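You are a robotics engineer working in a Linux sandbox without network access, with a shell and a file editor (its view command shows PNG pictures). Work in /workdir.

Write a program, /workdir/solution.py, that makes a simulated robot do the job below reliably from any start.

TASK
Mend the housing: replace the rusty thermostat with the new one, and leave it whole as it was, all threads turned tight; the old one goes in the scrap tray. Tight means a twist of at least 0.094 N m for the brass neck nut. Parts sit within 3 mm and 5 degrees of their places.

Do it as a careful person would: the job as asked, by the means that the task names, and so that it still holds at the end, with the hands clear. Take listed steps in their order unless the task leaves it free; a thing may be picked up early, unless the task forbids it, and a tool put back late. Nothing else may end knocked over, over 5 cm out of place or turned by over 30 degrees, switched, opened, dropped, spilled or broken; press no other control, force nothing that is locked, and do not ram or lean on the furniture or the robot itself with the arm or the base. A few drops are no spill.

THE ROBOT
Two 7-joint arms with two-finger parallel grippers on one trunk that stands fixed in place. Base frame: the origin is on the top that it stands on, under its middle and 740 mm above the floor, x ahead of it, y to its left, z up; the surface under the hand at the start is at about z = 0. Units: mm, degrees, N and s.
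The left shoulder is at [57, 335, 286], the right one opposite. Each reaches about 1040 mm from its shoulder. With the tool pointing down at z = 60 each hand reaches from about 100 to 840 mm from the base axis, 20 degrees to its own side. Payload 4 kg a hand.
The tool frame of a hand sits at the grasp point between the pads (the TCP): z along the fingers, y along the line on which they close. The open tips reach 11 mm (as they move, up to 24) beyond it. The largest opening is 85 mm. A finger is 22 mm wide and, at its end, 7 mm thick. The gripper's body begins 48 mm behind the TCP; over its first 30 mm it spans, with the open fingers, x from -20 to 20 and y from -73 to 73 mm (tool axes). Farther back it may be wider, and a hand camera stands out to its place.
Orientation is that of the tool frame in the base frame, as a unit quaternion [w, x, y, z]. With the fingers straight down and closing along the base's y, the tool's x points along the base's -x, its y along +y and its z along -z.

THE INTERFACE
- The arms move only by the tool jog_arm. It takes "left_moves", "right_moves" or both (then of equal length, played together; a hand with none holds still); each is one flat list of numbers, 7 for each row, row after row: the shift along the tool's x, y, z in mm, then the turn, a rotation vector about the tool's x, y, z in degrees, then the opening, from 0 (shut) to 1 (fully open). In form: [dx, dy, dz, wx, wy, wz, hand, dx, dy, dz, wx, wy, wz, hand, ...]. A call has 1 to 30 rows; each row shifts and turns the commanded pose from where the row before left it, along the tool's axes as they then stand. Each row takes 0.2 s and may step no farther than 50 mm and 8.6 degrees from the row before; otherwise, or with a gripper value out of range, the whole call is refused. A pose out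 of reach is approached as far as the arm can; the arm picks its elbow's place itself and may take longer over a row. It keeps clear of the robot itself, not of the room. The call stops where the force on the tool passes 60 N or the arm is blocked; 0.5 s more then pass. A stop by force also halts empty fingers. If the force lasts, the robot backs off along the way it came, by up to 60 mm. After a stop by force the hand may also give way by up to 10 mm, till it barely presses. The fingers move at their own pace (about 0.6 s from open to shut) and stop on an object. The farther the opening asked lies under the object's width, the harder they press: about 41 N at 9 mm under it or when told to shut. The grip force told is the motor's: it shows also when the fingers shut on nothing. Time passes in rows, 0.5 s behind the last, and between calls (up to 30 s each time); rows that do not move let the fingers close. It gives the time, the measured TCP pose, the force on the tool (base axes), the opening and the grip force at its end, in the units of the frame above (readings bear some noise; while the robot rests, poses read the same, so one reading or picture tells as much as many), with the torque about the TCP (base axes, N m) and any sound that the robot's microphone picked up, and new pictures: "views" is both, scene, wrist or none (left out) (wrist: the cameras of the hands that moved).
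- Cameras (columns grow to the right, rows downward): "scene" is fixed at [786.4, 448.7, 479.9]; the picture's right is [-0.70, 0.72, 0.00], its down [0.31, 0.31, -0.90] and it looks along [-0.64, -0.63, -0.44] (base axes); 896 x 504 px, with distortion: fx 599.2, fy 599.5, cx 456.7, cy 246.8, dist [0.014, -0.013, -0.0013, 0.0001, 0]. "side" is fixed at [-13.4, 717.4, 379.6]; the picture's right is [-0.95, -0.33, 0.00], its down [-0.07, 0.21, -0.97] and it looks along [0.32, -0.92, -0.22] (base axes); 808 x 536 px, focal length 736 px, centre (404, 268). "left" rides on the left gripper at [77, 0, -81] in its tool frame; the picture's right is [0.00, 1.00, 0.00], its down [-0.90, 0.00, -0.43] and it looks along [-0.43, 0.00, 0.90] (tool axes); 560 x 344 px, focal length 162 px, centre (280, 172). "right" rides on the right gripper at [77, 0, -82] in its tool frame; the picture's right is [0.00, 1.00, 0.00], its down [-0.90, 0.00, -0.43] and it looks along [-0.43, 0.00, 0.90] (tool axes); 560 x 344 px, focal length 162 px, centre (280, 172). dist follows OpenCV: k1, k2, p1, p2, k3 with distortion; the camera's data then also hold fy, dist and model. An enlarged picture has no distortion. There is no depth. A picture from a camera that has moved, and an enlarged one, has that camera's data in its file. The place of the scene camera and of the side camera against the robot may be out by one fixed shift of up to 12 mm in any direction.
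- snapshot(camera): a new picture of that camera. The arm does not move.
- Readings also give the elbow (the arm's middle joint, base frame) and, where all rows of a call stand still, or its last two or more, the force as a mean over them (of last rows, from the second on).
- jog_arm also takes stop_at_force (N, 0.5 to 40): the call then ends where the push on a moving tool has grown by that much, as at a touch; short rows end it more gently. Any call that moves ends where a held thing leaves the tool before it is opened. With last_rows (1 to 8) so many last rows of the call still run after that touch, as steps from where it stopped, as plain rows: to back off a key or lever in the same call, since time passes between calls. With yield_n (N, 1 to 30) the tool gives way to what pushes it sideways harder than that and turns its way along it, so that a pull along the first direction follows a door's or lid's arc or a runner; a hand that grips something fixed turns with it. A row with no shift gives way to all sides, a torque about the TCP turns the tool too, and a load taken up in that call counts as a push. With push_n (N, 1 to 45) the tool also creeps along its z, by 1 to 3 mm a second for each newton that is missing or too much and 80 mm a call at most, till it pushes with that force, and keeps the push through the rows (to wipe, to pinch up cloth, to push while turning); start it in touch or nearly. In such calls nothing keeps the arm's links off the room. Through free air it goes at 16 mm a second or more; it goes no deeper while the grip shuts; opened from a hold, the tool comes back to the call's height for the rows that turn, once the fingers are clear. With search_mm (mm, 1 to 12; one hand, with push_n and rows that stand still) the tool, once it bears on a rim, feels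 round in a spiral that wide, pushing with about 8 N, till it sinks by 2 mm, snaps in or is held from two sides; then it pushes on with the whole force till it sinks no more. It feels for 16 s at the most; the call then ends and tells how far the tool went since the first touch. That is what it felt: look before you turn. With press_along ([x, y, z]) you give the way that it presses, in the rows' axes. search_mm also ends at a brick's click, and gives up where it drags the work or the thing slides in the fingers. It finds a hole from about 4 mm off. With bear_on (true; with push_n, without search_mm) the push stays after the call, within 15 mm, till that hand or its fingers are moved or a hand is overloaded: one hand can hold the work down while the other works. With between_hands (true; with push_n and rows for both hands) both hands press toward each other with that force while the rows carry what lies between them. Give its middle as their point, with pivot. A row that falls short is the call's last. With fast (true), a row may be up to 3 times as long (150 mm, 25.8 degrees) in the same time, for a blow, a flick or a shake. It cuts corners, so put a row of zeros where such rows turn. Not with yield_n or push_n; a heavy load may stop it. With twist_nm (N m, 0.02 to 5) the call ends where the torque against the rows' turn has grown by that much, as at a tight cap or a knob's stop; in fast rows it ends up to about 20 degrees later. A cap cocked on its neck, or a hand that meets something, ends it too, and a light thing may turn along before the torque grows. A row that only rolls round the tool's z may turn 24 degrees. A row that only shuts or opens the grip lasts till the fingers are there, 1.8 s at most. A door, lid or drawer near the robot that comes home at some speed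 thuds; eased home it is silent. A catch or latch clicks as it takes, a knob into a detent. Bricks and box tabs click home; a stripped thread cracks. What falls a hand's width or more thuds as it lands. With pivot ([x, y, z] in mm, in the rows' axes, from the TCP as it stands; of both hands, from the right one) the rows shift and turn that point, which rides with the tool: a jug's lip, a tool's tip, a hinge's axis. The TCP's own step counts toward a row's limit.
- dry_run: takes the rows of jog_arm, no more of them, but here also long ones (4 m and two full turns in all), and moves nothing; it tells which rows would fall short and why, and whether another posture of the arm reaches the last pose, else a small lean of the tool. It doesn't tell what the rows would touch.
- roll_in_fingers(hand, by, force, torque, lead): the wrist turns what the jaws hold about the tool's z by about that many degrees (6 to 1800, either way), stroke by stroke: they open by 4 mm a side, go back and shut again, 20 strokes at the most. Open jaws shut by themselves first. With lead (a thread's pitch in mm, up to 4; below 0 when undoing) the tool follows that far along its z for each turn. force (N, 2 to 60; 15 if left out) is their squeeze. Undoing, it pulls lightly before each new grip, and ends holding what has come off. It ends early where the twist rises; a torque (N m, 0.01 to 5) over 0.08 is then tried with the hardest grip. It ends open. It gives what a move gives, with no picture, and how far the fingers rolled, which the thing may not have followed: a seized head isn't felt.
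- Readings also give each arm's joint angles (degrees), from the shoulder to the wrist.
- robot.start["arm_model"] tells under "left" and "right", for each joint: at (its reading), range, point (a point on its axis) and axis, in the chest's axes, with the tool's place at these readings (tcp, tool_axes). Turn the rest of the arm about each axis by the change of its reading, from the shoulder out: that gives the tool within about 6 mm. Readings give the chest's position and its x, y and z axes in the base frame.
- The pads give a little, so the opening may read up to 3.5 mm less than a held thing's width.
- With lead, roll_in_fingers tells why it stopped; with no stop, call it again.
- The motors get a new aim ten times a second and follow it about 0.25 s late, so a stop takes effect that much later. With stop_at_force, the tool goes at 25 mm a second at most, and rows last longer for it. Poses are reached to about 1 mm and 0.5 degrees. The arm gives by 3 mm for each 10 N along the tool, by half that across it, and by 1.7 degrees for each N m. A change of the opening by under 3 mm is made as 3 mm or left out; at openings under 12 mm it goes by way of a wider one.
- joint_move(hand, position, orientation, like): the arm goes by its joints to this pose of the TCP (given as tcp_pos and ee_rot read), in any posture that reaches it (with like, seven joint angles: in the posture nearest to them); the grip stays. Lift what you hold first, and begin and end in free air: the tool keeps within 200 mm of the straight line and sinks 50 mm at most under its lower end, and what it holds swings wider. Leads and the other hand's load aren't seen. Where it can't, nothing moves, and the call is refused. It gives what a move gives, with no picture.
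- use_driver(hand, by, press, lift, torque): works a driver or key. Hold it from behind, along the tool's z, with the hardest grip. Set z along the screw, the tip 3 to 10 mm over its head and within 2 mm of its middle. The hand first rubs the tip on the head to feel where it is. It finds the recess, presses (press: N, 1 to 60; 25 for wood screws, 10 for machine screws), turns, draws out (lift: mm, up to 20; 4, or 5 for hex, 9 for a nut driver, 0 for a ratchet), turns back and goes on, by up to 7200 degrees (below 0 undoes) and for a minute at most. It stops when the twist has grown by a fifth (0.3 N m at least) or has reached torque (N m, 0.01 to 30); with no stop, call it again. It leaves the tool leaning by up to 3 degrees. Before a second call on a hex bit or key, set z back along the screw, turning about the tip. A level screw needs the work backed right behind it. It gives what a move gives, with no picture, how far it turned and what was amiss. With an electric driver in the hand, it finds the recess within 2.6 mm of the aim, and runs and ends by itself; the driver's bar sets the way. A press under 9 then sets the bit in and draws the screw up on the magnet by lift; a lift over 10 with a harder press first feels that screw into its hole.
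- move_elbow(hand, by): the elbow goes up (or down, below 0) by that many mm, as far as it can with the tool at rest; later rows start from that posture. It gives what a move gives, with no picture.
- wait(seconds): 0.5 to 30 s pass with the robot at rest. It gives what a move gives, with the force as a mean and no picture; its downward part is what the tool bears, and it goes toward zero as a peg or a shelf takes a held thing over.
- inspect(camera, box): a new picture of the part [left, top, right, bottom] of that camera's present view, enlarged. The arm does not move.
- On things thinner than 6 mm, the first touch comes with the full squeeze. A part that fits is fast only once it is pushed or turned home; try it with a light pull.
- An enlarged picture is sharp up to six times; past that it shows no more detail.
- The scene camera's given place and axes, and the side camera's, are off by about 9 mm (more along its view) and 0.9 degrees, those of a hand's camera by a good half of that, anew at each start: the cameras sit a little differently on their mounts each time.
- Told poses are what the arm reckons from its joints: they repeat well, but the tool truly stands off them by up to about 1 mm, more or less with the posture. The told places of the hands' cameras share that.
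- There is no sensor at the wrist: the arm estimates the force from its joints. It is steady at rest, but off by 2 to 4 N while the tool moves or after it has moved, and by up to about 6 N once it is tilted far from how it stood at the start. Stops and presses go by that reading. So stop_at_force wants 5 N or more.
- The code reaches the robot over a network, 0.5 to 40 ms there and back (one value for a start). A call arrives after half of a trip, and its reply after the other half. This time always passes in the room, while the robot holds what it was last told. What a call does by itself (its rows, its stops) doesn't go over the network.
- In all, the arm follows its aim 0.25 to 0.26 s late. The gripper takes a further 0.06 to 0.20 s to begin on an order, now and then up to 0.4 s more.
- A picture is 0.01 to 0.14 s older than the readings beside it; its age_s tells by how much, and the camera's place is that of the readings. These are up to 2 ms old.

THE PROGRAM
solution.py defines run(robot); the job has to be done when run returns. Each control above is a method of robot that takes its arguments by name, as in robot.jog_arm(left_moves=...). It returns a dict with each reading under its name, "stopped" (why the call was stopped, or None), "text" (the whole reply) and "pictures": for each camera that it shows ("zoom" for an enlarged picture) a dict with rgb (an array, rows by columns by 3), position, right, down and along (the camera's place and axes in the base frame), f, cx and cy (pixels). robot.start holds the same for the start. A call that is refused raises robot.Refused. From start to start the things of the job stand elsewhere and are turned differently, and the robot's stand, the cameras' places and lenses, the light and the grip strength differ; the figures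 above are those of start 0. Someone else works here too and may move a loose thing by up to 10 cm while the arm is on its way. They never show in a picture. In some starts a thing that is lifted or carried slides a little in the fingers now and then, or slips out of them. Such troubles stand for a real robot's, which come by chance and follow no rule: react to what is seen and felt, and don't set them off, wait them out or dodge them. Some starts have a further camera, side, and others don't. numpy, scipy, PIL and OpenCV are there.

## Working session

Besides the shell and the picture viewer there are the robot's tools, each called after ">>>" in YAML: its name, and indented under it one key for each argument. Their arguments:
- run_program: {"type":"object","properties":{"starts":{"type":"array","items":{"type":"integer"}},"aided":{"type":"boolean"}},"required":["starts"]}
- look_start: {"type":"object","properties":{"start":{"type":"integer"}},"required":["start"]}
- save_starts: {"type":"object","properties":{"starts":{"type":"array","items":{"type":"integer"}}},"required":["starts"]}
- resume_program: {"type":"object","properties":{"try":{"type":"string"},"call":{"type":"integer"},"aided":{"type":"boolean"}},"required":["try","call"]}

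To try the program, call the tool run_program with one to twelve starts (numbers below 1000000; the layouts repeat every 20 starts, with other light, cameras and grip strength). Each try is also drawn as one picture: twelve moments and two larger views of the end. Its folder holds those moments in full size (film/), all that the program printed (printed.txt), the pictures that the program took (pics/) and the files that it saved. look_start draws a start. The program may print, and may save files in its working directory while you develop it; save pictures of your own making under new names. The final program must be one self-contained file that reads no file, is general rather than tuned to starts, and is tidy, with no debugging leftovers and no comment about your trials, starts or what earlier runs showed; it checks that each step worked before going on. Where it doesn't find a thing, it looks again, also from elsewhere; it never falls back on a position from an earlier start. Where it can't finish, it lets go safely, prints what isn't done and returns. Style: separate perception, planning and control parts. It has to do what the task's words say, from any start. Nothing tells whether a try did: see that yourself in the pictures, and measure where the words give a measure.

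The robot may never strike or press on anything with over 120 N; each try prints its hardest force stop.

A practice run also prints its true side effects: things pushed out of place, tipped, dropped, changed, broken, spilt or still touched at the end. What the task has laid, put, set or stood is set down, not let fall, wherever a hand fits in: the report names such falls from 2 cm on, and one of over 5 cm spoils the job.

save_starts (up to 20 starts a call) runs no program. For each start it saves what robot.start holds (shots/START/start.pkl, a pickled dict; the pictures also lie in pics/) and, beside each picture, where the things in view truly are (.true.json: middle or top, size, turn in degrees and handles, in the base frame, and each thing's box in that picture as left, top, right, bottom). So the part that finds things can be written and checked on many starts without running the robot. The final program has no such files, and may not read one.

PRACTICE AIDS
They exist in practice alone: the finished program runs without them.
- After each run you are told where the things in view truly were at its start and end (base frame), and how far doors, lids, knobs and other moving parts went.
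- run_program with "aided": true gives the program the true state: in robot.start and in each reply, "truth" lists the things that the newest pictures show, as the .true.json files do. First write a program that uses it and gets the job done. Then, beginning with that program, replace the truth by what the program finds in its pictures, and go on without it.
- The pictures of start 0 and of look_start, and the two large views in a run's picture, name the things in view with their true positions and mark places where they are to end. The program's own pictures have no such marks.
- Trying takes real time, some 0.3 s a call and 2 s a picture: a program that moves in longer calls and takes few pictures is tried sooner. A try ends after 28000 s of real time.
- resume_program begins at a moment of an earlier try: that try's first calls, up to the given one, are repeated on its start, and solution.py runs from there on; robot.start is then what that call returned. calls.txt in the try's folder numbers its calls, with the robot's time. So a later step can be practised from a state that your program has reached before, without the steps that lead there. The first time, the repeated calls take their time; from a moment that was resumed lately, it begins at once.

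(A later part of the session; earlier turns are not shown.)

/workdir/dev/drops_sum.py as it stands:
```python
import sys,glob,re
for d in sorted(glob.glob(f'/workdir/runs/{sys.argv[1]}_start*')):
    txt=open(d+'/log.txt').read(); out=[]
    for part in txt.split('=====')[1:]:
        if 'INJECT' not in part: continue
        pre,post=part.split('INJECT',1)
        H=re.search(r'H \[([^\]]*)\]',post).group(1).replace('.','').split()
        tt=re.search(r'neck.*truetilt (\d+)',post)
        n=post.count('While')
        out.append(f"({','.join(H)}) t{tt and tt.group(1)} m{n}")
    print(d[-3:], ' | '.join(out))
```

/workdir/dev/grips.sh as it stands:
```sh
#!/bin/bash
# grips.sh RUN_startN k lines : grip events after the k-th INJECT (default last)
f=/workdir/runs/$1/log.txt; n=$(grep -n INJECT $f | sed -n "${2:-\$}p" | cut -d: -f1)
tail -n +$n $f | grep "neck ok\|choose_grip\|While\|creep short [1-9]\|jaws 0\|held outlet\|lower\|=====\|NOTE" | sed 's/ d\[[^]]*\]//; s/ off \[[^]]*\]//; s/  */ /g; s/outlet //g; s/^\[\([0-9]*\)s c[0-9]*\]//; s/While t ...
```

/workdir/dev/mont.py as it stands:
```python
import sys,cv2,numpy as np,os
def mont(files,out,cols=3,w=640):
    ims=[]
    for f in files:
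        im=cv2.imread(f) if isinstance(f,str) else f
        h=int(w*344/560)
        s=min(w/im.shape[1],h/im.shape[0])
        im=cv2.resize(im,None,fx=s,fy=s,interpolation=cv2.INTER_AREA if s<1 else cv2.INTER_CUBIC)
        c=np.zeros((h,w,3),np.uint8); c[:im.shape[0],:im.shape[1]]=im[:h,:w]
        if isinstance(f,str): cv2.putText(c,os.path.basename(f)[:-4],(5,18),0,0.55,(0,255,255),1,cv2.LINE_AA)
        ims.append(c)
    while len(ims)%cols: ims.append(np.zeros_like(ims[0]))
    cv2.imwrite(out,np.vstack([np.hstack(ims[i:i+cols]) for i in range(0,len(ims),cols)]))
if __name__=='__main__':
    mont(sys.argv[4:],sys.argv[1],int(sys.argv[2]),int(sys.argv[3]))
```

>>> run_program:
  starts: [601,604,605,606,608,609,610,613,619,622,632,637]
  aided: true

```text
start 601: the program ran to its end; ended at 1095 s after 591 calls; force stops 0; side effects: none; picture: runs/027_start601/film.png
truly, at the start (base frame, mm): new thermostat middle [398.0, 166.0, 35.0], turned -132.0 degrees; outlet neck middle [218.0, 20.0, 107.0], turned -90.0 degrees; brass neck nut middle [217.0, 75.0, 81.0], turned -90.0 degrees; brass neck nut middle [217.0, -35.0, 81.0], turned -90.0 degrees; scrap tray top [340.0, -185.0, 16.0], turned -90.0 degrees; scrap tray middle [340.0, -185.0, 26.0], turned -90.0 degrees; thermostat leaflet middle [554.0, 10.0, 133.0], turned -90.0 degrees; thermostat job board middle [290.0, 20.0, 20.0], turned -90.0 degrees; water housing middle [217.0, 20.0, 49.0], turned -90.0 degrees
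truly, at the end (base frame, mm): new thermostat middle [398.0, 166.0, 35.0], turned -132.0 degrees; outlet neck middle [289.0, 199.0, 54.0], turned 90.0 degrees; brass neck nut middle [335.0, 65.0, 19.0], turned -60.0 degrees; brass neck nut middle [230.0, -130.0, 19.0], turned -60.0 degrees; rusty thermostat middle [217.0, 20.0, 59.0], turned -90.0 degrees; scrap tray top [340.0, -185.0, 16.0], turned -90.0 degrees; water housing middle [217.0, 20.0, 49.0], turned -90.0 degrees; thermostat job board middle [290.0, 20.0, 20.0], turned -90.0 degrees
The housing is mended.

start 604: the program ran to its end; ended at 1012 s after 531 calls; force stops 0; side effects: none; picture: runs/027_start604/film.png
truly, at the start (base frame, mm): new thermostat middle [351.0, 294.0, 35.0], turned 136.0 degrees; outlet neck middle [218.0, 20.0, 107.0], turned -90.0 degrees; brass neck nut middle [217.0, 75.0, 81.0], turned -90.0 degrees; brass neck nut middle [217.0, -35.0, 81.0], turned -90.0 degrees; scrap tray top [340.0, -185.0, 16.0], turned -90.0 degrees; thermostat leaflet middle [550.0, 20.0, 133.0], turned -90.0 degrees; scrap tray middle [340.0, -185.0, 26.0], turned -90.0 degrees; thermostat job board middle [290.0, 20.0, 20.0], turned -90.0 degrees; water housing middle [217.0, 20.0, 49.0], turned -90.0 degrees
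truly, at the end (base frame, mm): new thermostat middle [351.0, 294.0, 35.0], turned 136.0 degrees; outlet neck middle [365.0, 142.0, 54.0], turned 0.0 degrees; brass neck nut middle [335.0, 65.0, 19.0], turned -60.0 degrees; brass neck nut middle [230.0, -131.0, 19.0], turned -60.0 degrees; rusty thermostat middle [216.0, 20.0, 59.0], turned -90.0 degrees; scrap tray top [340.0, -185.0, 16.0], turned -90.0 degrees; thermostat leaflet middle [550.0, 20.0, 133.0], turned -90.0 degrees; thermostat job board middle [290.0, 20.0, 20.0], turned -90.0 degrees; water housing middle [217.0, 20.0, 49.0], turned -90.0 degrees
The housing is mended.

start 605: the program ran to its end; ended at 846 s after 422 calls; force stops 0; side effects: none; picture: runs/027_start605/film.png
truly, at the start (base frame, mm): new thermostat middle [457.0, 110.0, 35.0], turned 35.0 degrees; outlet neck middle [530.0, -32.0, 107.0], turned 0.0 degrees; brass neck nut middle [475.0, -33.0, 81.0], turned 0.0 degrees; brass neck nut middle [585.0, -33.0, 81.0], turned 0.0 degrees; scrap tray top [735.0, 90.0, 16.0], turned 0.0 degrees; thermostat leaflet middle [493.0, 306.0, 133.0], turned 0.0 degrees; thermostat job board middle [530.0, 40.0, 20.0], turned 0.0 degrees; water housing middle [530.0, -33.0, 49.0], turned 0.0 degrees; scrap tray middle [735.0, 90.0, 26.0], turned 0.0 degrees
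truly, at the end (base frame, mm): new thermostat middle [457.0, 110.0, 35.0], turned 35.0 degrees; outlet neck middle [557.0, -41.0, 83.0], turned 20.0 degrees; brass neck nut middle [371.0, -30.0, 19.0], turned 42.0 degrees; brass neck nut middle [589.0, 85.0, 19.0], turned 60.0 degrees; rusty thermostat middle [529.0, -33.0, 59.0], turned 0.0 degrees; scrap tray top [735.0, 90.0, 16.0], turned 0.0 degrees; water housing middle [530.0, -33.0, 49.0], turned 0.0 degrees; thermostat job board middle [530.0, 40.0, 20.0], turned 0.0 degrees
truly, parts that move: exhaust camshaft turns from 0 (shut) to 360 (open) degrees: -0 at the start, -0 to -0 on the way, -0 at the end; intake camshaft turns from 0 (shut) to 360 (open) degrees: -0 at the start, -0 to -0 on the way, -0 at the end
Not done: fit the outlet neck; take the outlet neck off; fit

start 606: the program ran to its end; ended at 1114 s after 589 calls; force stops 0; side effects: none; picture: runs/027_start606/film.png
truly, at the start (base frame, mm): new thermostat middle [415.0, 263.0, 36.0], turned -56.0 degrees; outlet neck middle [268.0, 20.0, 107.0], turned -90.0 degrees; brass neck nut middle [267.0, 75.0, 81.0], turned -90.0 degrees; brass neck nut middle [267.0, -35.0, 81.0], turned -90.0 degrees; scrap tray top [390.0, -185.0, 16.0], turned -90.0 degrees; scrap tray middle [390.0, -185.0, 26.0], turned -90.0 degrees; water housing middle [267.0, 20.0, 49.0], turned -90.0 degrees; thermostat leaflet middle [600.0, 20.0, 133.0], turned -90.0 degrees; thermostat job board middle [340.0, 20.0, 20.0], turned -90.0 degrees
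truly, at the end (base frame, mm): new thermostat middle [415.0, 264.0, 36.0], turned -56.0 degrees; outlet neck middle [416.0, -10.0, 54.0], turned -90.0 degrees; brass neck nut middle [310.0, 170.0, 19.0], turned -60.0 degrees; brass neck nut middle [266.0, -131.0, 19.0], turned -61.0 degrees; rusty thermostat middle [267.0, 20.0, 59.0], turned -90.0 degrees; scrap tray top [390.0, -192.0, 16.0], turned -91.0 degrees; thermostat leaflet middle [600.0, 20.0, 133.0], turned -90.0 degrees; thermostat job board middle [340.0, 20.0, 20.0], turned -90.0 degrees; water housing middle [267.0, 20.0, 49.0], turned -90.0 degrees; scrap tray middle [390.0, -192.0, 26.0], turned -91.0 degrees
The housing is mended.

start 608: the program ran to its end; ended at 956 s after 502 calls; force stops 0; side effects: none; picture: runs/027_start608/film.png
truly, at the start (base frame, mm): new thermostat middle [379.0, 122.0, 35.0], turned -115.0 degrees; outlet neck middle [218.0, 20.0, 107.0], turned -90.0 degrees; brass neck nut middle [217.0, 75.0, 81.0], turned -90.0 degrees; brass neck nut middle [217.0, -35.0, 81.0], turned -90.0 degrees; scrap tray top [340.0, -185.0, 16.0], turned -90.0 degrees; thermostat leaflet middle [553.0, -34.0, 133.0], turned -90.0 degrees; scrap tray middle [340.0, -185.0, 26.0], turned -90.0 degrees; water housing middle [217.0, 20.0, 49.0], turned -90.0 degrees; thermostat job board middle [290.0, 20.0, 20.0], turned -90.0 degrees
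truly, at the end (base frame, mm): new thermostat middle [379.0, 122.0, 35.0], turned -115.0 degrees; outlet neck middle [366.0, -26.0, 54.0], turned -90.0 degrees; brass neck nut middle [335.0, 64.0, 19.0], turned -60.0 degrees; brass neck nut middle [229.0, -131.0, 19.0], turned -60.0 degrees; rusty thermostat middle [217.0, 20.0, 59.0], turned -90.0 degrees; scrap tray top [340.0, -190.0, 16.0], turned -90.0 degrees; thermostat leaflet middle [553.0, -34.0, 133.0], turned -90.0 degrees; thermostat job board middle [290.0, 20.0, 20.0], turned -90.0 degrees; water housing middle [217.0, 20.0, 49.0], turned -90.0 degrees; scrap tray middle [340.0, -190.0, 26.0], turned -90.0 degrees
The housing is mended.

start 609: the program ran to its end; ended at 981 s after 526 calls; force stops 0; side effects: none; picture: runs/027_start609/film.png
truly, at the start (base frame, mm): new thermostat middle [262.0, 58.0, 35.0], turned -147.0 degrees; outlet neck middle [530.0, -32.0, 107.0], turned 0.0 degrees; brass neck nut middle [475.0, -33.0, 81.0], turned 0.0 degrees; brass neck nut middle [585.0, -33.0, 81.0], turned 0.0 degrees; scrap tray top [735.0, 90.0, 16.0], turned 0.0 degrees; thermostat leaflet middle [530.0, 300.0, 133.0], turned 0.0 degrees; thermostat job board middle [530.0, 40.0, 20.0], turned 0.0 degrees; water housing middle [530.0, -33.0, 49.0], turned 0.0 degrees
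truly, at the end (base frame, mm): new thermostat middle [262.0, 58.0, 35.0], turned -147.0 degrees; outlet neck middle [321.0, -35.0, 54.0], turned -90.0 degrees; brass neck nut middle [411.0, -33.0, 19.0], turned 158.0 degrees; brass neck nut middle [590.0, 85.0, 19.0], turned 60.0 degrees; rusty thermostat middle [530.0, -33.0, 59.0], turned 0.0 degrees; scrap tray top [735.0, 90.0, 16.0], turned 0.0 degrees; water housing middle [530.0, -33.0, 49.0], turned 0.0 degrees
The housing is mended.

start 610: the program ran to its end; ended at 2107 s after 1148 calls; force stops 0; side effects: none; picture: runs/027_start610/film.png
truly, at the start (base frame, mm): new thermostat middle [405.0, 117.0, 35.0], turned 72.0 degrees; outlet neck middle [430.0, -32.0, 107.0], turned 0.0 degrees; brass neck nut middle [375.0, -33.0, 81.0], turned 0.0 degrees; brass neck nut middle [485.0, -33.0, 81.0], turned 0.0 degrees; scrap tray top [635.0, 90.0, 16.0], turned 0.0 degrees; thermostat leaflet middle [430.0, 300.0, 133.0], turned 0.0 degrees; water housing middle [430.0, -33.0, 49.0], turned 0.0 degrees; thermostat job board middle [430.0, 40.0, 20.0], turned 0.0 degrees; scrap tray middle [635.0, 90.0, 26.0], turned 0.0 degrees
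truly, at the end (base frame, mm): new thermostat middle [405.0, 117.0, 35.0], turned 72.0 degrees; outlet neck middle [283.0, -31.0, 54.0], turned -58.0 degrees; brass neck nut middle [281.0, -36.0, 19.0], turned 0.0 degrees; brass neck nut middle [579.0, -35.0, 19.0], turned 30.0 degrees; rusty thermostat middle [430.0, -34.0, 59.0], turned 0.0 degrees; scrap tray top [635.0, 90.0, 16.0], turned 0.0 degrees; thermostat leaflet middle [430.0, 300.0, 133.0], turned 0.0 degrees; water housing middle [430.0, -33.0, 49.0], turned 0.0 degrees; thermostat job board middle [430.0, 40.0, 20.0], turned 0.0 degrees
Not done: take the outlet neck off

start 613: the program ran to its end; ended at 1365 s after 875 calls; force stops 0; side effects: wt neck is still touched; picture: runs/027_start613/film.png
truly, at the start (base frame, mm): new thermostat middle [346.0, 51.0, 35.0], turned 98.0 degrees; outlet neck middle [218.0, 20.0, 107.0], turned -90.0 degrees; brass neck nut middle [217.0, 75.0, 81.0], turned -90.0 degrees; brass neck nut middle [217.0, -35.0, 81.0], turned -90.0 degrees; scrap tray top [340.0, -185.0, 16.0], turned -90.0 degrees; thermostat leaflet middle [555.0, 18.0, 133.0], turned -89.0 degrees; scrap tray middle [340.0, -185.0, 26.0], turned -90.0 degrees; thermostat job board middle [290.0, 20.0, 20.0], turned -90.0 degrees; water housing middle [217.0, 20.0, 49.0], turned -90.0 degrees
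truly, at the end (base frame, mm): new thermostat middle [391.0, 84.0, 35.0], turned 108.0 degrees; outlet neck middle [286.0, 277.0, 168.0], turned 2.0 degrees; brass neck nut middle [305.0, 155.0, 19.0], turned -30.0 degrees; brass neck nut middle [230.0, -133.0, 19.0], turned -61.0 degrees; rusty thermostat middle [216.0, 21.0, 59.0], turned -90.0 degrees; scrap tray top [353.0, -186.0, 16.0], turned -92.0 degrees; water housing middle [217.0, 20.0, 49.0], turned -90.0 degrees; thermostat job board middle [290.0, 20.0, 20.0], turned -90.0 degrees; thermostat leaflet middle [555.0, 18.0, 133.0], turned -89.0 degrees
Not done: fit the outlet neck; take the outlet neck off; fit

start 619: the program ran to its end; ended at 629 s after 268 calls; force stops 0; side effects: none; picture: runs/027_start619/film.png
truly, at the start (base frame, mm): new thermostat middle [415.0, 89.0, 35.0], turned 131.0 degrees; outlet neck middle [430.0, -32.0, 107.0], turned 0.0 degrees; brass neck nut middle [375.0, -33.0, 81.0], turned 0.0 degrees; brass neck nut middle [485.0, -33.0, 81.0], turned 0.0 degrees; scrap tray top [635.0, 90.0, 16.0], turned 0.0 degrees; water housing middle [430.0, -33.0, 49.0], turned 0.0 degrees; thermostat leaflet middle [411.0, 303.0, 133.0], turned 0.0 degrees; thermostat job board middle [430.0, 40.0, 20.0], turned 0.0 degrees; scrap tray middle [635.0, 90.0, 26.0], turned 0.0 degrees
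truly, at the end (base frame, mm): new thermostat middle [415.0, 89.0, 35.0], turned 131.0 degrees; outlet neck middle [279.0, -70.0, 28.0], turned -45.0 degrees; brass neck nut middle [277.0, -26.0, 19.0], turned -84.0 degrees; brass neck nut middle [582.0, -35.0, 19.0], turned 30.0 degrees; rusty thermostat middle [430.0, -33.0, 59.0], turned 0.0 degrees; scrap tray top [635.0, 90.0, 16.0], turned 0.0 degrees; water housing middle [430.0, -33.0, 49.0], turned 0.0 degrees
Not done: fit the outlet neck; take the outlet neck off; fit

start 622: the program ran to its end; ended at 862 s after 460 calls; force stops 0; side effects: none; picture: runs/027_start622/film.png
truly, at the start (base frame, mm): new thermostat middle [395.0, 79.0, 35.0], turned 177.0 degrees; outlet neck middle [268.0, 20.0, 107.0], turned -90.0 degrees; brass neck nut middle [267.0, 75.0, 81.0], turned -90.0 degrees; brass neck nut middle [267.0, -35.0, 81.0], turned -90.0 degrees; scrap tray top [390.0, -185.0, 16.0], turned -90.0 degrees; scrap tray middle [390.0, -185.0, 26.0], turned -90.0 degrees; thermostat leaflet middle [600.0, 20.0, 133.0], turned -90.0 degrees; thermostat job board middle [340.0, 20.0, 20.0], turned -90.0 degrees; water housing middle [267.0, 20.0, 49.0], turned -90.0 degrees
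truly, at the end (base frame, mm): new thermostat middle [395.0, 79.0, 35.0], turned 177.0 degrees; outlet neck middle [311.0, 230.0, 54.0], turned 0.0 degrees; brass neck nut middle [310.0, 171.0, 19.0], turned -60.0 degrees; brass neck nut middle [265.0, -130.0, 19.0], turned -60.0 degrees; rusty thermostat middle [267.0, 20.0, 59.0], turned -90.0 degrees; scrap tray top [390.0, -185.0, 16.0], turned -90.0 degrees; water housing middle [267.0, 20.0, 49.0], turned -90.0 degrees
The housing is mended.

start 632: the program ran to its end; ended at 846 s after 458 calls; force stops 0; side effects: none; picture: runs/027_start632/film.png
truly, at the start (base frame, mm): new thermostat middle [415.0, 298.0, 35.0], turned 102.0 degrees; outlet neck middle [218.0, 20.0, 107.0], turned -90.0 degrees; brass neck nut middle [217.0, 75.0, 81.0], turned -90.0 degrees; brass neck nut middle [217.0, -35.0, 81.0], turned -90.0 degrees; scrap tray top [340.0, -185.0, 16.0], turned -90.0 degrees; thermostat leaflet middle [550.0, 20.0, 133.0], turned -90.0 degrees; scrap tray middle [340.0, -185.0, 26.0], turned -90.0 degrees; thermostat job board middle [290.0, 20.0, 20.0], turned -90.0 degrees; water housing middle [217.0, 20.0, 49.0], turned -90.0 degrees
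truly, at the end (base frame, mm): new thermostat middle [415.0, 298.0, 35.0], turned 102.0 degrees; outlet neck middle [364.0, 126.0, 54.0], turned 0.0 degrees; brass neck nut middle [335.0, 64.0, 19.0], turned -61.0 degrees; brass neck nut middle [230.0, -131.0, 19.0], turned -60.0 degrees; rusty thermostat middle [217.0, 20.0, 59.0], turned -90.0 degrees; scrap tray top [340.0, -185.0, 16.0], turned -90.0 degrees; thermostat leaflet middle [550.0, 20.0, 133.0], turned -90.0 degrees; thermostat job board middle [290.0, 20.0, 20.0], turned -90.0 degrees; water housing middle [217.0, 20.0, 49.0], turned -90.0 degrees
The housing is mended.

start 637: the program ran to its end; ended at 984 s after 520 calls; force stops 0; side effects: none; picture: runs/027_start637/film.png
truly, at the start (base frame, mm): new thermostat middle [408.0, 222.0, 36.0], turned -77.0 degrees; outlet neck middle [218.0, 20.0, 107.0], turned -90.0 degrees; brass neck nut middle [217.0, 75.0, 81.0], turned -90.0 degrees; brass neck nut middle [217.0, -35.0, 81.0], turned -90.0 degrees; scrap tray top [340.0, -185.0, 16.0], turned -90.0 degrees; scrap tray middle [340.0, -185.0, 26.0], turned -90.0 degrees; thermostat leaflet middle [550.0, 20.0, 133.0], turned -90.0 degrees; thermostat job board middle [290.0, 20.0, 20.0], turned -90.0 degrees; water housing middle [217.0, 20.0, 49.0], turned -90.0 degrees
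truly, at the end (base frame, mm): new thermostat middle [408.0, 222.0, 36.0], turned -77.0 degrees; outlet neck middle [260.0, 171.0, 54.0], turned 0.0 degrees; brass neck nut middle [335.0, 65.0, 19.0], turned -60.0 degrees; brass neck nut middle [230.0, -130.0, 19.0], turned -60.0 degrees; rusty thermostat middle [217.0, 20.0, 59.0], turned -90.0 degrees; scrap tray top [340.0, -185.0, 16.0], turned -90.0 degrees; water housing middle [217.0, 20.0, 49.0], turned -90.0 degrees; thermostat job board middle [290.0, 20.0, 20.0], turned -90.0 degrees
The housing is mended.
```

```bash
cd /workdir; python dev/drops_sum.py 027 | sed 's/([^)]*) //g'; for s in 605 619; do echo "== $s"; dev/grips.sh 027_start$s '$' 26 140; done
```

```text
601 t0 m1 | t101 m2 | t0 m1 | t0 m1 | t0 m1 | t88 m1 | t88 m1 | t11 m1 | t0 m1
604 t99 m1 | t99 m1 | t0 m1 | t0 m1 | t10 m1 | t0 m1 | t99 m1
605 t0 m2 | t13 m1 | t0 m2 | t89 m1 | t6 m10
606 t0 m2 | t100 m2 | t121 m1 | t0 m1 | t0 m1 | t121 m1 | t0 m2
608 t0 m1 | t0 m1 | t123 m1 | t0 m1 | t0 m1 | t0 m1 | t88 m1 | t0 m1
609 t0 m1 | t89 m1 | t89 m1 | t0 m1 | t88 m1 | t0 m1 | t0 m1 | t0 m1
610 t0 m1 | t0 m7 | t0 m1 | t0 m2 | t0 m1 | t0 m1 | t10 m1 | t0 m10
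613 t106 m1 | t15 m1 | t0 m1 | t99 m10
619 t0 m1 | t121 m10
622 t89 m1 | t0 m2 | t1 m1 | t0 m1 | t0 m1 | t0 m1 | t6 m1
632 t14 m3 | t0 m1 | t0 m2 | t0 m1 | t0 m1 | t0 m1 | t0 m1 | t0 m1
637 t0 m1 | t88 m1 | t0 m1 | t89 m1 | t0 m1 | t1 m1 | t0 m1 | t0 m1 | t0 m1
== 605
!! 751s v103 : slip
 v107 see neck ok q0.75 [580 86 28. ] yaw -122 tilt 6 err [-0 -0 -0] 0 tt 6
 CG left d0 [580. 90 60] yaw 147 lean 7 width 48.3
 v108 see neck ok q0.76 [579 87. 27] yaw -122 tilt 6 err [-1 0 -1. ] 0 tt 6
 jaws 0 gap 48 force 35.3
 v109 held neck ok q0.78 [580 87 58] yaw -122 tilt 6 err [-0 0 -0] 0 tt 6
!! 771s v109 : stopped in row 4 (left hand): the held thing left the tool
 v113 see neck ok q0.77 [579 85 28] yaw -121 tilt 6 err [-0 -0 -0] 0 tt 6
 CG left d0 [579 89 61. ] yaw 148 lean 7 width 48.3
 v114 see neck ok q0.76 [579 85 28. ] yaw -121 tilt 6 err [-1 -0. -0] 0 tt 6
 jaws 0 gap 48 force 35.4
 v115 held neck ok q0.81 [579 86 58] yaw -121 tilt 6 err [-0 0 -0] 0 tt 6
 v117 held neck NONE q0.44 [530. -32 106] yaw -0 tilt 0 err [-0 -0 5] -0 tt 4
!! 794s v117 : it is not clear how the neck sits in the fingers
 v119 held neck NONE q0.41 [530 -32 106] yaw -0 tilt 0 err [-0 0 5. ] -0 tt 4
!! 798s v119 : it is not clear how the neck sits in the fingers
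 v121 held neck NONE q0.43 [528 -32 105] yaw -0 tilt 0 err [-1 -0. 4] -0 tt 4
!! 802s v121 : it is not clear how the neck sits in the fingers
 v122 held neck NONE q0.41 [289 -35 47] yaw -90 tilt 0 err [-0 0 4] -0 tt 4
!! 809s v122 : it is not clear how the neck sits in the fingers
 v124 held neck NONE q0.44 [530. -33 107] yaw -0 tilt 3 err [-1. -2 5] 0 tt 4
!! 815s v124 : it is not clear how the neck sits in the fingers
 v126 held neck NONE q0.42 [529 -33 106] yaw -0 tilt 0 err [-1 -0 5] -0 tt 4
!! 819s v126 : it is not clear how the neck sits in the fingers
 v127 held neck NONE q0.45 [590 143 45] yaw -179 tilt 0 err [ 1 -0 4] 0 tt 4
!! 830s v127 : it is not clear how the neck sits in the fingers
== 619
!! 389s v39 : slip
 v45 fallen neck ok q0.76 [293 -42 44] yaw 84 tilt 121 err [ 1 0 -0] 149 tt 121
 CG left d90 [278 -54 48] yaw 40 lean 15 width 49
 v47 see neck ok q0.78 [292 -42 43] yaw 84 tilt 121 err [ 0 0 -1. ] 149 tt 121
 CG left d90 [278 -54 48] yaw 40 lean 15 width 49
 creep short 34 l [273 -63 81] yaw 40 lean 15 gap 68 j [ 84 39 20 101 4 46 69]
!! 422s v48 : the hand met something on its way to the neck
 CG left d101 [280 -52 48] yaw 40 lean 0 width 49
 v49 see neck ok q0.87 [298 -50 45. ] yaw 133 tilt 123 err [ 0 1 -0] -179 tt 123
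 CG left d156 [294 -54 45] yaw 44 lean 42 width 49
 creep short 33 l [310 -38 70] yaw 44 lean 42 gap 68 j [ 26 47 -4 104 -48 54 144]
!! 442s v50 : the hand met something on its way to the neck
 CG left d93 [285 -63 48] yaw 44 lean 15 width 49
 v51 see neck ok q0.86 [298 -50 45] yaw 132 tilt 123 err [ 0 0 -0] 179 tt 123
 CG left d93 [285 -63 48] yaw 44 lean 15 width 49
 creep short 32 l [277 -70 79] yaw 43 lean 15 gap 60 j [81 40 16 98 5 48 65]
!! 462s v52 : the hand met something on its way to the neck
 creep short 56 l [280 -69 84] yaw 43 lean 15 gap 68 j [80 40 16 98 5 49 66]
 CG left d181 [294 -54 45] yaw -136 lean 42 width 49
 v53 see neck ok q0.87 [298 -51 44] yaw 133 tilt 123 err [ 0 0 -0] -179 tt 123
 CG left d181 [294 -54 45] yaw -136 lean 42 width 49
 creep short 34 l [311 -39 70] yaw -136 lean 42 gap 68 j [ 40 47 16 104 -59 65 -27]
!! 486s v54 : the hand met something on its way to the neck
 CG left d156 [294 -54 45] yaw 44 lean 42 width 49
 v55 see neck ok q0.85 [298 -51. 44] yaw 133 tilt 123 err [ 0 0 -0] -179 tt 123
 CG left d156 [294 -54 45. ] yaw 44 lean 42 width 49
```

```bash
cd /workdir && echo == 610; dev/grips.sh 027_start610 '$' 22 140; echo == 610b;  dev/grips.sh 027_start610 2 16 140; echo == 613; dev/grips.sh 027_start613 '$' 40 140; python dev/mont.py dev/m.png 3 500 runs/027_start605/o115.jpg runs/027_start605/o117.jpg runs/027_start605/o122.jpg runs/027_start619/o047.jpg runs/027_start619/o049.jpg runs/026_start609/o141.jpg
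```

```text
== 610
!! 911s v152 : slip
 v155 see neck ok q0.60 [428 -32 66. ] yaw 0 tilt 2 err [146 -2 43] 58 tt 0
 v157 see neck ok q0.82 [280 -32 19] yaw -57 tilt 0 err [-1 -0 -2] 0 tt 0
 v160 fallen neck ok q0.85 [282 -31. 21] yaw -57 tilt 0 err [-0 0 -0] 0 tt 0
 v164 see neck ok q0.62 [429 -32 65] yaw 0 tilt 2 err [146 -2 43] 58 tt 0
 v166 see neck ok q0.81 [282. -32. 19] yaw -57 tilt 0 err [-0 -0 -2] 0 tt 0
 v176 see neck ok q0.85 [282 -30 19] yaw -57 tilt 0 err [ 0 0 -2] 0 tt 0
 v186 see neck ok q0.84 [281 -32. 21] yaw -57 tilt 0 err [-1 -0 -0] 0 tt 0
 v191 see neck ok q0.82 [281 -30 21. ] yaw -57 tilt 0 err [-1 0 -1] 0 tt 0
 v197 see neck ok q0.81 [282 -31 21] yaw -57 tilt 0 err [-0 -0 -0] 0 tt 0
!! 1028s v198 : the neck is not to be seen
 v201 see neck ok q0.64 [429 -32 65. ] yaw -0 tilt 3 err [147 -2 42] 57 tt 0
 v203 see neck ok q0.83 [281 -31 19] yaw -57 tilt 0 err [-1 -0 -3] 0 tt 0
 v206 fallen neck ok q0.83 [282 -31 21] yaw -57 tilt 0 err [ 0 0 -1] 0 tt 0
 v210 see neck ok q0.62 [429. -32 65] yaw -0 tilt 2 err [146 -2 43] 57 tt 0
 v212 see neck ok q0.83 [280 -31 19] yaw -57 tilt 0 err [-1 -0 -3. ] 0 tt 0
 v222 see neck ok q0.85 [282 -30 20] yaw -57 tilt 0 err [ 0 0 -2] 1 tt 0
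 v231 see neck ok q0.86 [281 -31 21] yaw -57 tilt 0 err [-1 -0 -0] 0 tt 0
 v236 see neck ok q0.81 [281 -31 21] yaw -57 tilt 0 err [-1 -0 -1] 0 tt 0
 v242 see neck ok q0.80 [282 -31 21] yaw -57 tilt 0 err [ 0 -0 -1] 0 tt 0
!! 1130s v243 : the neck is not to be seen
 v246 see neck ok q0.61 [429. -32 66. ] yaw 0 tilt 2 err [145 -2 43] 58 tt 0
== 610b
!! 428s v46 : slip
 v49 see neck ok q0.61 [428 -32 66] yaw 0 tilt 2 err [216 -34 43] 87 tt 0
 v51 see neck ok q0.78 [210 0 21] yaw -87 tilt 0 err [-1 -0 -1. ] -0 tt 0
 CG left d0 [210 0 54] yaw 3 lean 0 width 48.3
 v52 see neck ok q0.77 [211 2. 21] yaw -87 tilt 0 err [-0 1. -0] -0 tt 0
 jaws 0 gap 48 force 28.7
 v53 held neck ok q0.77 [211. 2. 52] yaw -87 tilt 0 err [-0 0. -0] -0 tt 0
!! 456s v53 : stopped in row 4 (left hand): the held thing left the tool
 v56 see neck ok q0.63 [429 -32 66] yaw 0 tilt 2 err [222 -38 43] 83 tt 0
 v58 see neck ok q0.77 [205 3 21] yaw -82 tilt 0 err [-1. -1 -0] 0 tt 0
 CG left d0 [205 3 54] yaw 7 lean 0 width 48.3
 v59 see neck ok q0.76 [206. 5 21] yaw -82 tilt 0 err [-0 0 -0] 0 tt 0
 jaws 0 gap 48 force 28.8
 v60 held neck ok q0.76 [207. 5 52] yaw -82 tilt 0 err [-0 0 -0] 0 tt 0
 v61 held neck ok q0.52 [520 114 46] yaw 89 tilt 0 err [ 1 -1 4] -0 tt 4
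 creep short 21 l [518 115 63] yaw -179 lean 0 gap 48 j [ 31 43 10 93 -10 46 -17]
== 613
!! 692s v101 : slip
 v121 fallen neck ok q0.59 [306 60 55] yaw 143 tilt 98 err [-0 0 0. ] -107 tt 99
 CG left d130 [308 59 106] yaw 65 lean 9 width 10
 v123 see neck ok q0.65 [306 60 55] yaw 143 tilt 98 err [-0 0. 0] -107 tt 99
 CG left d130 [308 59 106] yaw 65 lean 9 width 10
 jaws 0 gap 10 force 22.8
 v125 held neck ok q0.76 [305 61 85] yaw 142 tilt 99 err [-0 0 1] -108 tt 99
 v126 held neck ok q0.75 [ 184. -174 80] yaw 89 tilt 90 err [-0 0 1. ] -91 tt 90
 creep short 13 l [ 183 -170 106] yaw 0 lean 0 gap 10 j [ 65 41 -18 88 16 53 91]
 lower high -0.5
 v127 see neck ok q0.67 [ 179 -171 49] yaw 90 tilt 90 err [-0 0 1] -88 tt 89
 CG left d130 [ 179 -166 100] yaw 0 lean 0 width 10
 v128 see neck ok q0.77 [ 180. -171 49] yaw 89 tilt 90 err [-0 0 2. ] -89 tt 89
 CG left d130 [ 180. -166 100] yaw 0 lean 0 width 10
 jaws 0 gap 10 force 22.4
 v130 held neck ok q0.59 [ 181 -170 80. ] yaw 89 tilt 90 err [-0. 1 1] -90 tt 90
 v131 held neck ok q0.63 [ 185 -174 74] yaw 89 tilt 90 err [0 1 2. ] -90 tt 90
 creep short 13 l [ 183 -170 101] yaw -0 lean 0 gap 10 j [ 64 42 -19 89 16 52 92]
 lower high -0.6
 v132 see neck ok q0.73 [ 183 -175 48] yaw 89 tilt 90 err [-0 1 1] -89 tt 89
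 CG left d130 [ 183 -170 100] yaw 0 lean 0 width 10
 v133 see neck ok q0.78 [ 183 -175 48] yaw 90 tilt 89 err [-0 1 1] -88 tt 89
 CG left d130 [ 183 -170. 99] yaw -0 lean 0 width 10
 jaws 0 gap 10 force 23.0
 v135 held neck ok q0.72 [ 183 -175 79] yaw 90 tilt 89 err [-0 0 1. ] -88 tt 89
 v136 held neck ok q0.70 [ 183 -174 73] yaw 89 tilt 89 err [-0 0 1] -89 tt 90
 creep short 13 l [ 184 -170. 99] yaw -0 lean 0 gap 10 j [ 64 42 -19 89 16 52 92]
 lower high -0.3
 v137 see neck ok q0.73 [ 184 -175 48] yaw 90 tilt 89 err [0 0 1] -88 tt 89
 CG left d130 [ 184 -170. 99] yaw 0 lean 0 width 10
 v138 see neck ok q0.75 [ 185 -175 48] yaw 90 tilt 89 err [0 0 1] -88 tt 89
 CG left d130 [ 185 -170. 99] yaw -0 lean 0 width 10
 jaws 0 gap 10 force 22.8
 v140 held neck ok q0.69 [ 185. -174 78] yaw 90 tilt 89 err [-0 0 1] -88 tt 89
 v141 held neck ok q0.69 [ 183 -174 73] yaw 90 tilt 89 err [-0 1 0] -88 tt 89
 creep short 13 l [ 185 -169 99] yaw 0 lean 0 gap 10 j [ 64 42 -20 89 17 52 90]
 lower high -0.5
 v142 see neck ok q0.74 [ 184. -175. 48] yaw 90 tilt 90 err [-0 0 1] -89 tt 89
 CG left d130 [ 184. -170. 99] yaw 1 lean 0 width 10
 v143 see neck ok q0.76 [ 184 -175 48] yaw 91 tilt 89 err [-0 0 1] -88 tt 89
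```

View /workdir/dev/m.png

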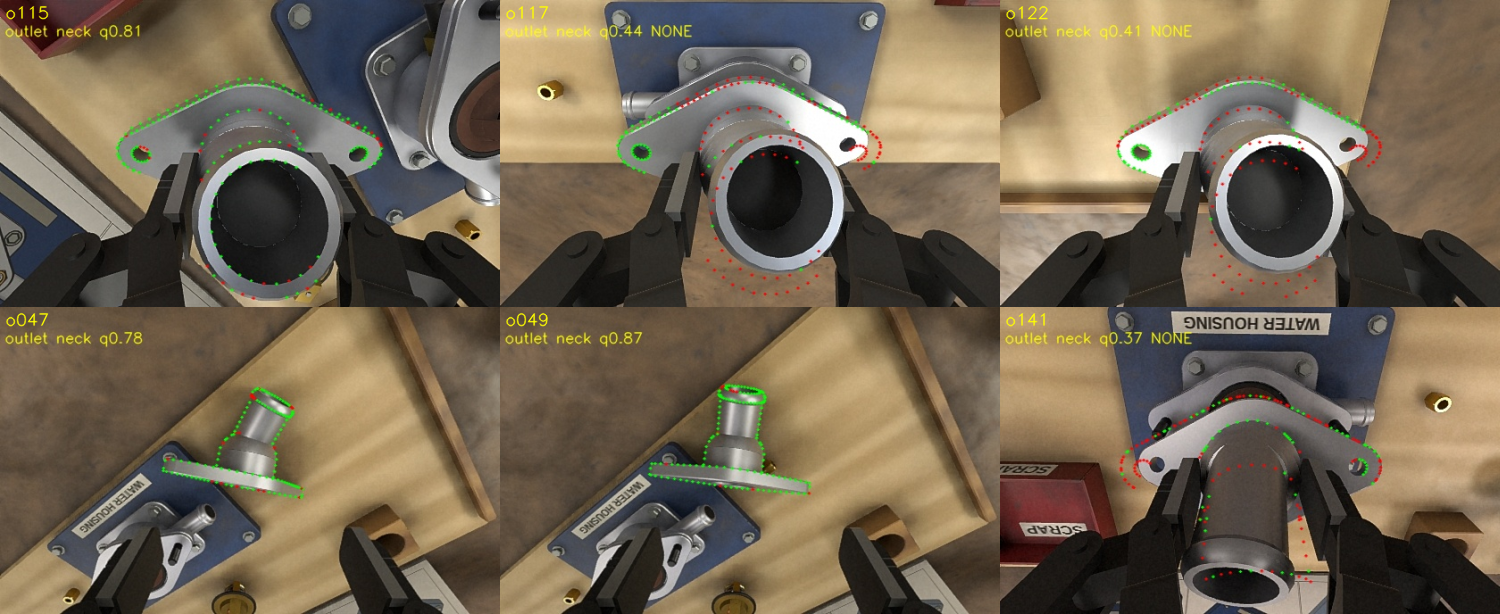

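```bash
cd /workdir && grep -c "held .* NONE" runs/0{18,19,21,22,23,25,26,27}_start*/log.txt | grep -v ":0" | tr '\n' ' ' | sed 's/runs.//g; s/.log.txt//g'; echo; grep -h "held .* NONE" runs/0{18,19,21,22,23,25,26,27}_start*/log.txt | awk '{print $5,$6}' | sort | uniq -c; for n in "outlet neck" "brass neck nut" "rusty thermostat" "new thermostat"; do echo -n "$n: "; grep -h "held $n ok" runs/0{19,21,22,23}_start*/log.txt | grep -o " q0\.[0-9]*" | sort | awk '{a[NR]=$1} END{print NR, a[1],a[2],a[3],a[int(NR*.05)],a[int(NR/2)]}'; done; sed -n 1,25p dev/t25.py
```

```text
022_start115:2 023_start406:2 025_start610:1 026_start605:2 026_start606:1 026_start609:2 026_start637:4 027_start601:1 027_start605:8 027_start606:2 027_start610:1 027_start613:7 
      2 new thermostat
     29 outlet neck
      2 rusty thermostat
outlet neck: 182 q0.55 q0.56 q0.56 q0.60 q0.71
brass neck nut: 387 q0.64 q0.72 q0.73 q0.78 q0.87
rusty thermostat: 96 q0.65 q0.67 q0.69 q0.70 q0.80
new thermostat: 100 q0.53 q0.55 q0.66 q0.73 q0.83
from t12 import *
C = pickle.load(open('necks.pkl', 'rb'))
WOOD = {}
def bench_of(d, H):
    b = Bench(); b.furnish(H); b.neck.pose = None
    if d not in WOOD:
        import re
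        n = int(re.search(r'v(\d+) see scrap tray', open(d + '/log.txt').read()).group(1))
        WOOD[d] = Chart(view(d, n - 1), b.board.raised(BOARD_TOP), 300, 150).commonest_tint()
    b.wood = WOOD[d]; return b
if __name__ == '__main__':
    ims = []
    for d, n, g, t, H in [c for c in C if c[3]][1::5][:12]:
        b = bench_of(d, H); v = view(d, n); tint = v.log[..., :2] - v.log[..., 1:]
        low, high = np.transpose(NECK.tint) + b.wood
        m = ((tint > low) & (tint < high)).all(-1)
        im = v.raw[..., ::-1].copy(); im[m] = im[m] * [.5, 1, .5] + [0, 0, 0]; im[m, 1] = 200; ims.append(im)
    mont(ims, '/tmp/m1.png', 4, 390)
```

```bash
cd /workdir && sed -n 1,30p dev/t12.py | cut -c1-200; grep -h "held .* NONE" runs/0{22,23,25,26,27}_start*/log.txt | sed 's/  */ /g; s/ d\[[^]]*\]//' | cut -c1-140 | awk '{$1="";$2="";print}' | head -40
```

```text
import sys; sys.path.insert(0,'/workdir/dev')
from off import *; from dd import *; import time
TH = {'brass neck nut': NUT, 'outlet neck': NECK, 'new thermostat': NEW_THERMOSTAT, 'rusty thermostat': OLD_THERMOSTAT, 'water housing': HOUSING, 'scrap tray': TRAY}
CENTRE = {'water housing': [0, 0, 48.5], 'scrap tray': [0, 0, 14], 'outlet neck': [0, .5, 31.5]}
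def view(d, n):
    p = raw(d, n); v = View(p, Pose(p['tcp'], p['R']), Pose(*p['mount']), p['gap']); v.raw = p['rgb']; v.truth = p['truth']; v.name = f"{d.split('start')[1]} v{n}"; return v
def groups():
    out = []
    for r in records():
        if r['kind'] == 'far': out.append(dict(r, near=[], t=true(r)))
        elif r['kind'] == 'zoom': out[-1]['zoom'] = r['n']
        else: out[-1]['near'].append(r['n'])
    return out
if __name__ == '__main__':
    for name, com in (('outlet neck', [0, 3, 11]),):
        th = TH[name]; P = np.vstack([s.corners for s in th.solids]); H = ConvexHull(P)
        from scipy.optimize import minimize
        res = {}
        for d0 in Rotation.random(300, random_state=1).apply([0, 0, 1]):
            f = lambda d: ((P - com) @ (d / length(d))).max()
            r = minimize(f, d0, method='Nelder-Mead', options=dict(initial_simplex=d0 + np.vstack([np.zeros(3), .05 * np.eye(3)]))); d = r.x / length(r.x)
            k = (int(round(np.degrees(np.arccos(-d[2])) / 3) * 3), int(round(bearing(d) / 6) * 6) if d[2] > -.99 else 0); res.setdefault(k, []).append(r.fun)
        for k in sorted(res): print(k, len(res[k]), round(min(res[k]), 1))
  v138 held new thermostat NONE q0.36 [445.1 103.6 57.8] yaw -178.7 tilt 91.2 err [ 7.1 -0.4 -0.2] -89.7 truetilt 89
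  v139 held new thermostat NONE q0.38 [ 229.3 -204.5 62.4] yaw -89.2 tilt 16.1 err [-1.7 1.5 -7.6] -85.2 truetilt 165
  v62 held rusty thermostat NONE q0.38 [399.7 -95.9 61.2] yaw -126.8 tilt 53.2 err [-1.3 -1.9 1.2] 19.2 truetilt 53
  v63 held rusty thermostat NONE q0.38 [ 277. -206.3 53.5] yaw -46.1 tilt 18.2 err [ 4. 0.7 -3.5] 8.9 truetilt 7
  v79 held outlet neck NONE q0.45 [489.9 85.2 63.1] yaw 1.7 tilt 37.2 err [-1.3 2. -0.1] 5.7 truetilt 33
  v336 held outlet neck NONE q0.41 [724.7 -35.3 50.6] yaw 180.0 tilt 17.2 err [-0.2 7.8 -3.2] 1.0 truetilt 0
  v337 held outlet neck NONE q0.40 [724.1 -33.7 44.5] yaw 179.4 tilt 11.8 err [-0.6 1.4 -2.7] -0.6 truetilt 1
  v139 held outlet neck NONE q0.48 [401.3 93.5 46.7] yaw -90.2 tilt 0.5 err [ 3.1 1.6 -4.8] -0.2 truetilt 3
  v141 held outlet neck NONE q0.37 [530.4 -28.3 109.6] yaw 1.2 tilt 18.5 err [-2.5 -2.8 8.6] -2.8 truetilt 24
  v142 held outlet neck NONE q0.36 [710.2 -45.8 48.2] yaw -0.6 tilt 18.3 err [-2.8 -2.3 9.3] -4.6 truetilt 25
  v310 held outlet neck NONE q0.39 [242.4 206.2 48.7] yaw -0.7 tilt 16.9 err [-3.1 -2.7 -3. ] -2.7 truetilt 0
  v311 held outlet neck NONE q0.40 [241.2 206.9 43.3] yaw 0.3 tilt 16.8 err [-3.1 -2. -3.5] -2.7 truetilt 0
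  v319 held outlet neck NONE q0.32 [244.8 208.5 48.1] yaw -1.3 tilt 24.1 err [-5. -2.8 -4.1] -4.3 truetilt 0
  v320 held outlet neck NONE q0.31 [255.2 213.1 42.2] yaw 0.3 tilt 24.0 err [-4.5 -2.3 -3.9] -4.7 truetilt 1
  v73 held outlet neck NONE q0.46 [260.6 186.5 46.5] yaw -1.1 tilt 0.7 err [-1.4 -1.6 1. ] -5.1 truetilt 3
  v73 held outlet neck NONE q0.42 [305.2 -6.4 45.8] yaw -90.5 tilt 5.7 err [-6.5 0.5 -4.8] -0.5 truetilt 4
  v117 held outlet neck NONE q0.44 [530. -32.8 106.8] yaw -0.4 tilt 0.4 err [-0.9 -0.1 5.3] -0.4 truetilt 4
  v119 held outlet neck NONE q0.41 [530.1 -32.4 106.5] yaw -0.3 tilt 0.2 err [-0.8 0.2 5. ] -0.3 truetilt 4
  v121 held outlet neck NONE q0.43 [528.7 -32.8 105.9] yaw -0.2 tilt 0.5 err [-1.2 -0. 4.4] -0.2 truetilt 4
  v122 held outlet neck NONE q0.41 [289.9 -35.5 47.1] yaw -90.0 tilt 0.5 err [-0.9 0.5 4.6] -0.0 truetilt 4
  v124 held outlet neck NONE q0.44 [530. -33.9 107.9] yaw -0.7 tilt 3.5 err [-1. -2.3 5.3] 0.3 truetilt 4
  v126 held outlet neck NONE q0.42 [529.7 -33.2 106.1] yaw -0.0 tilt 0.4 err [-1.3 -0.4 5.6] -0.0 truetilt 4
  v127 held outlet neck NONE q0.45 [590.8 143.6 45.8] yaw -179.8 tilt 0.7 err [ 1.7 -0.3 4.3] 0.2 truetilt 4
  v108 held outlet neck NONE q0.38 [416.5 49.3 63.4] yaw -179.4 tilt 20.7 err [-0.1 -3.4 4.1] 1.6 truetilt 22
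  v184 held outlet neck NONE q0.46 [268.4 19.8 98.5] yaw -90.0 tilt 2.6 err [ 1.3 0.7 -4. ] 0.0 truetilt 4
  v96 held outlet neck NONE q0.46 [308.1 115.4 37.5] yaw 90.7 tilt 7.3 err [-4.4 -1.5 -5.3] 0.7 truetilt 4
  v280 held outlet neck NONE q0.43 [ 182. -175.9 75. ] yaw 93.0 tilt 89.0 err [-1.9 -1.6 0.1] -90.0 truetilt 90
  v281 held outlet neck NONE q0.41 [ 182.8 -176.2 62.6] yaw 91.6 tilt 89.1 err [ 0.2 -0.9 3.6] -90.4 truetilt 90
  v282 held outlet neck NONE q0.39 [376.1 -41.9 58.4] yaw 90.3 tilt 89.7 err [-2.7 -1.6 -0.8] -91.7 truetilt 90
  v283 held outlet neck NONE q0.39 [274.5 213.3 61.8] yaw -88.8 tilt 89.2 err [-0.8 -2. 2.8] -90.8 truetilt 90
  v284 held outlet neck NONE q0.36 [ 230.8 -166.9 67.4] yaw 89.4 tilt 89.9 err [-2.1 7.3 8. ] -92.6 truetilt 91
  v285 held outlet neck NONE q0.42 [391.8 -41.1 61.9] yaw 92.3 tilt 88.9 err [-4.6 -1.9 4. ] -89.7 truetilt 91
  v286 held outlet neck NONE q0.41 [289.7 237.3 62.4] yaw -79.5 tilt 85.9 err [ 2. -8. 6.3] -81.5 truetilt 90
```

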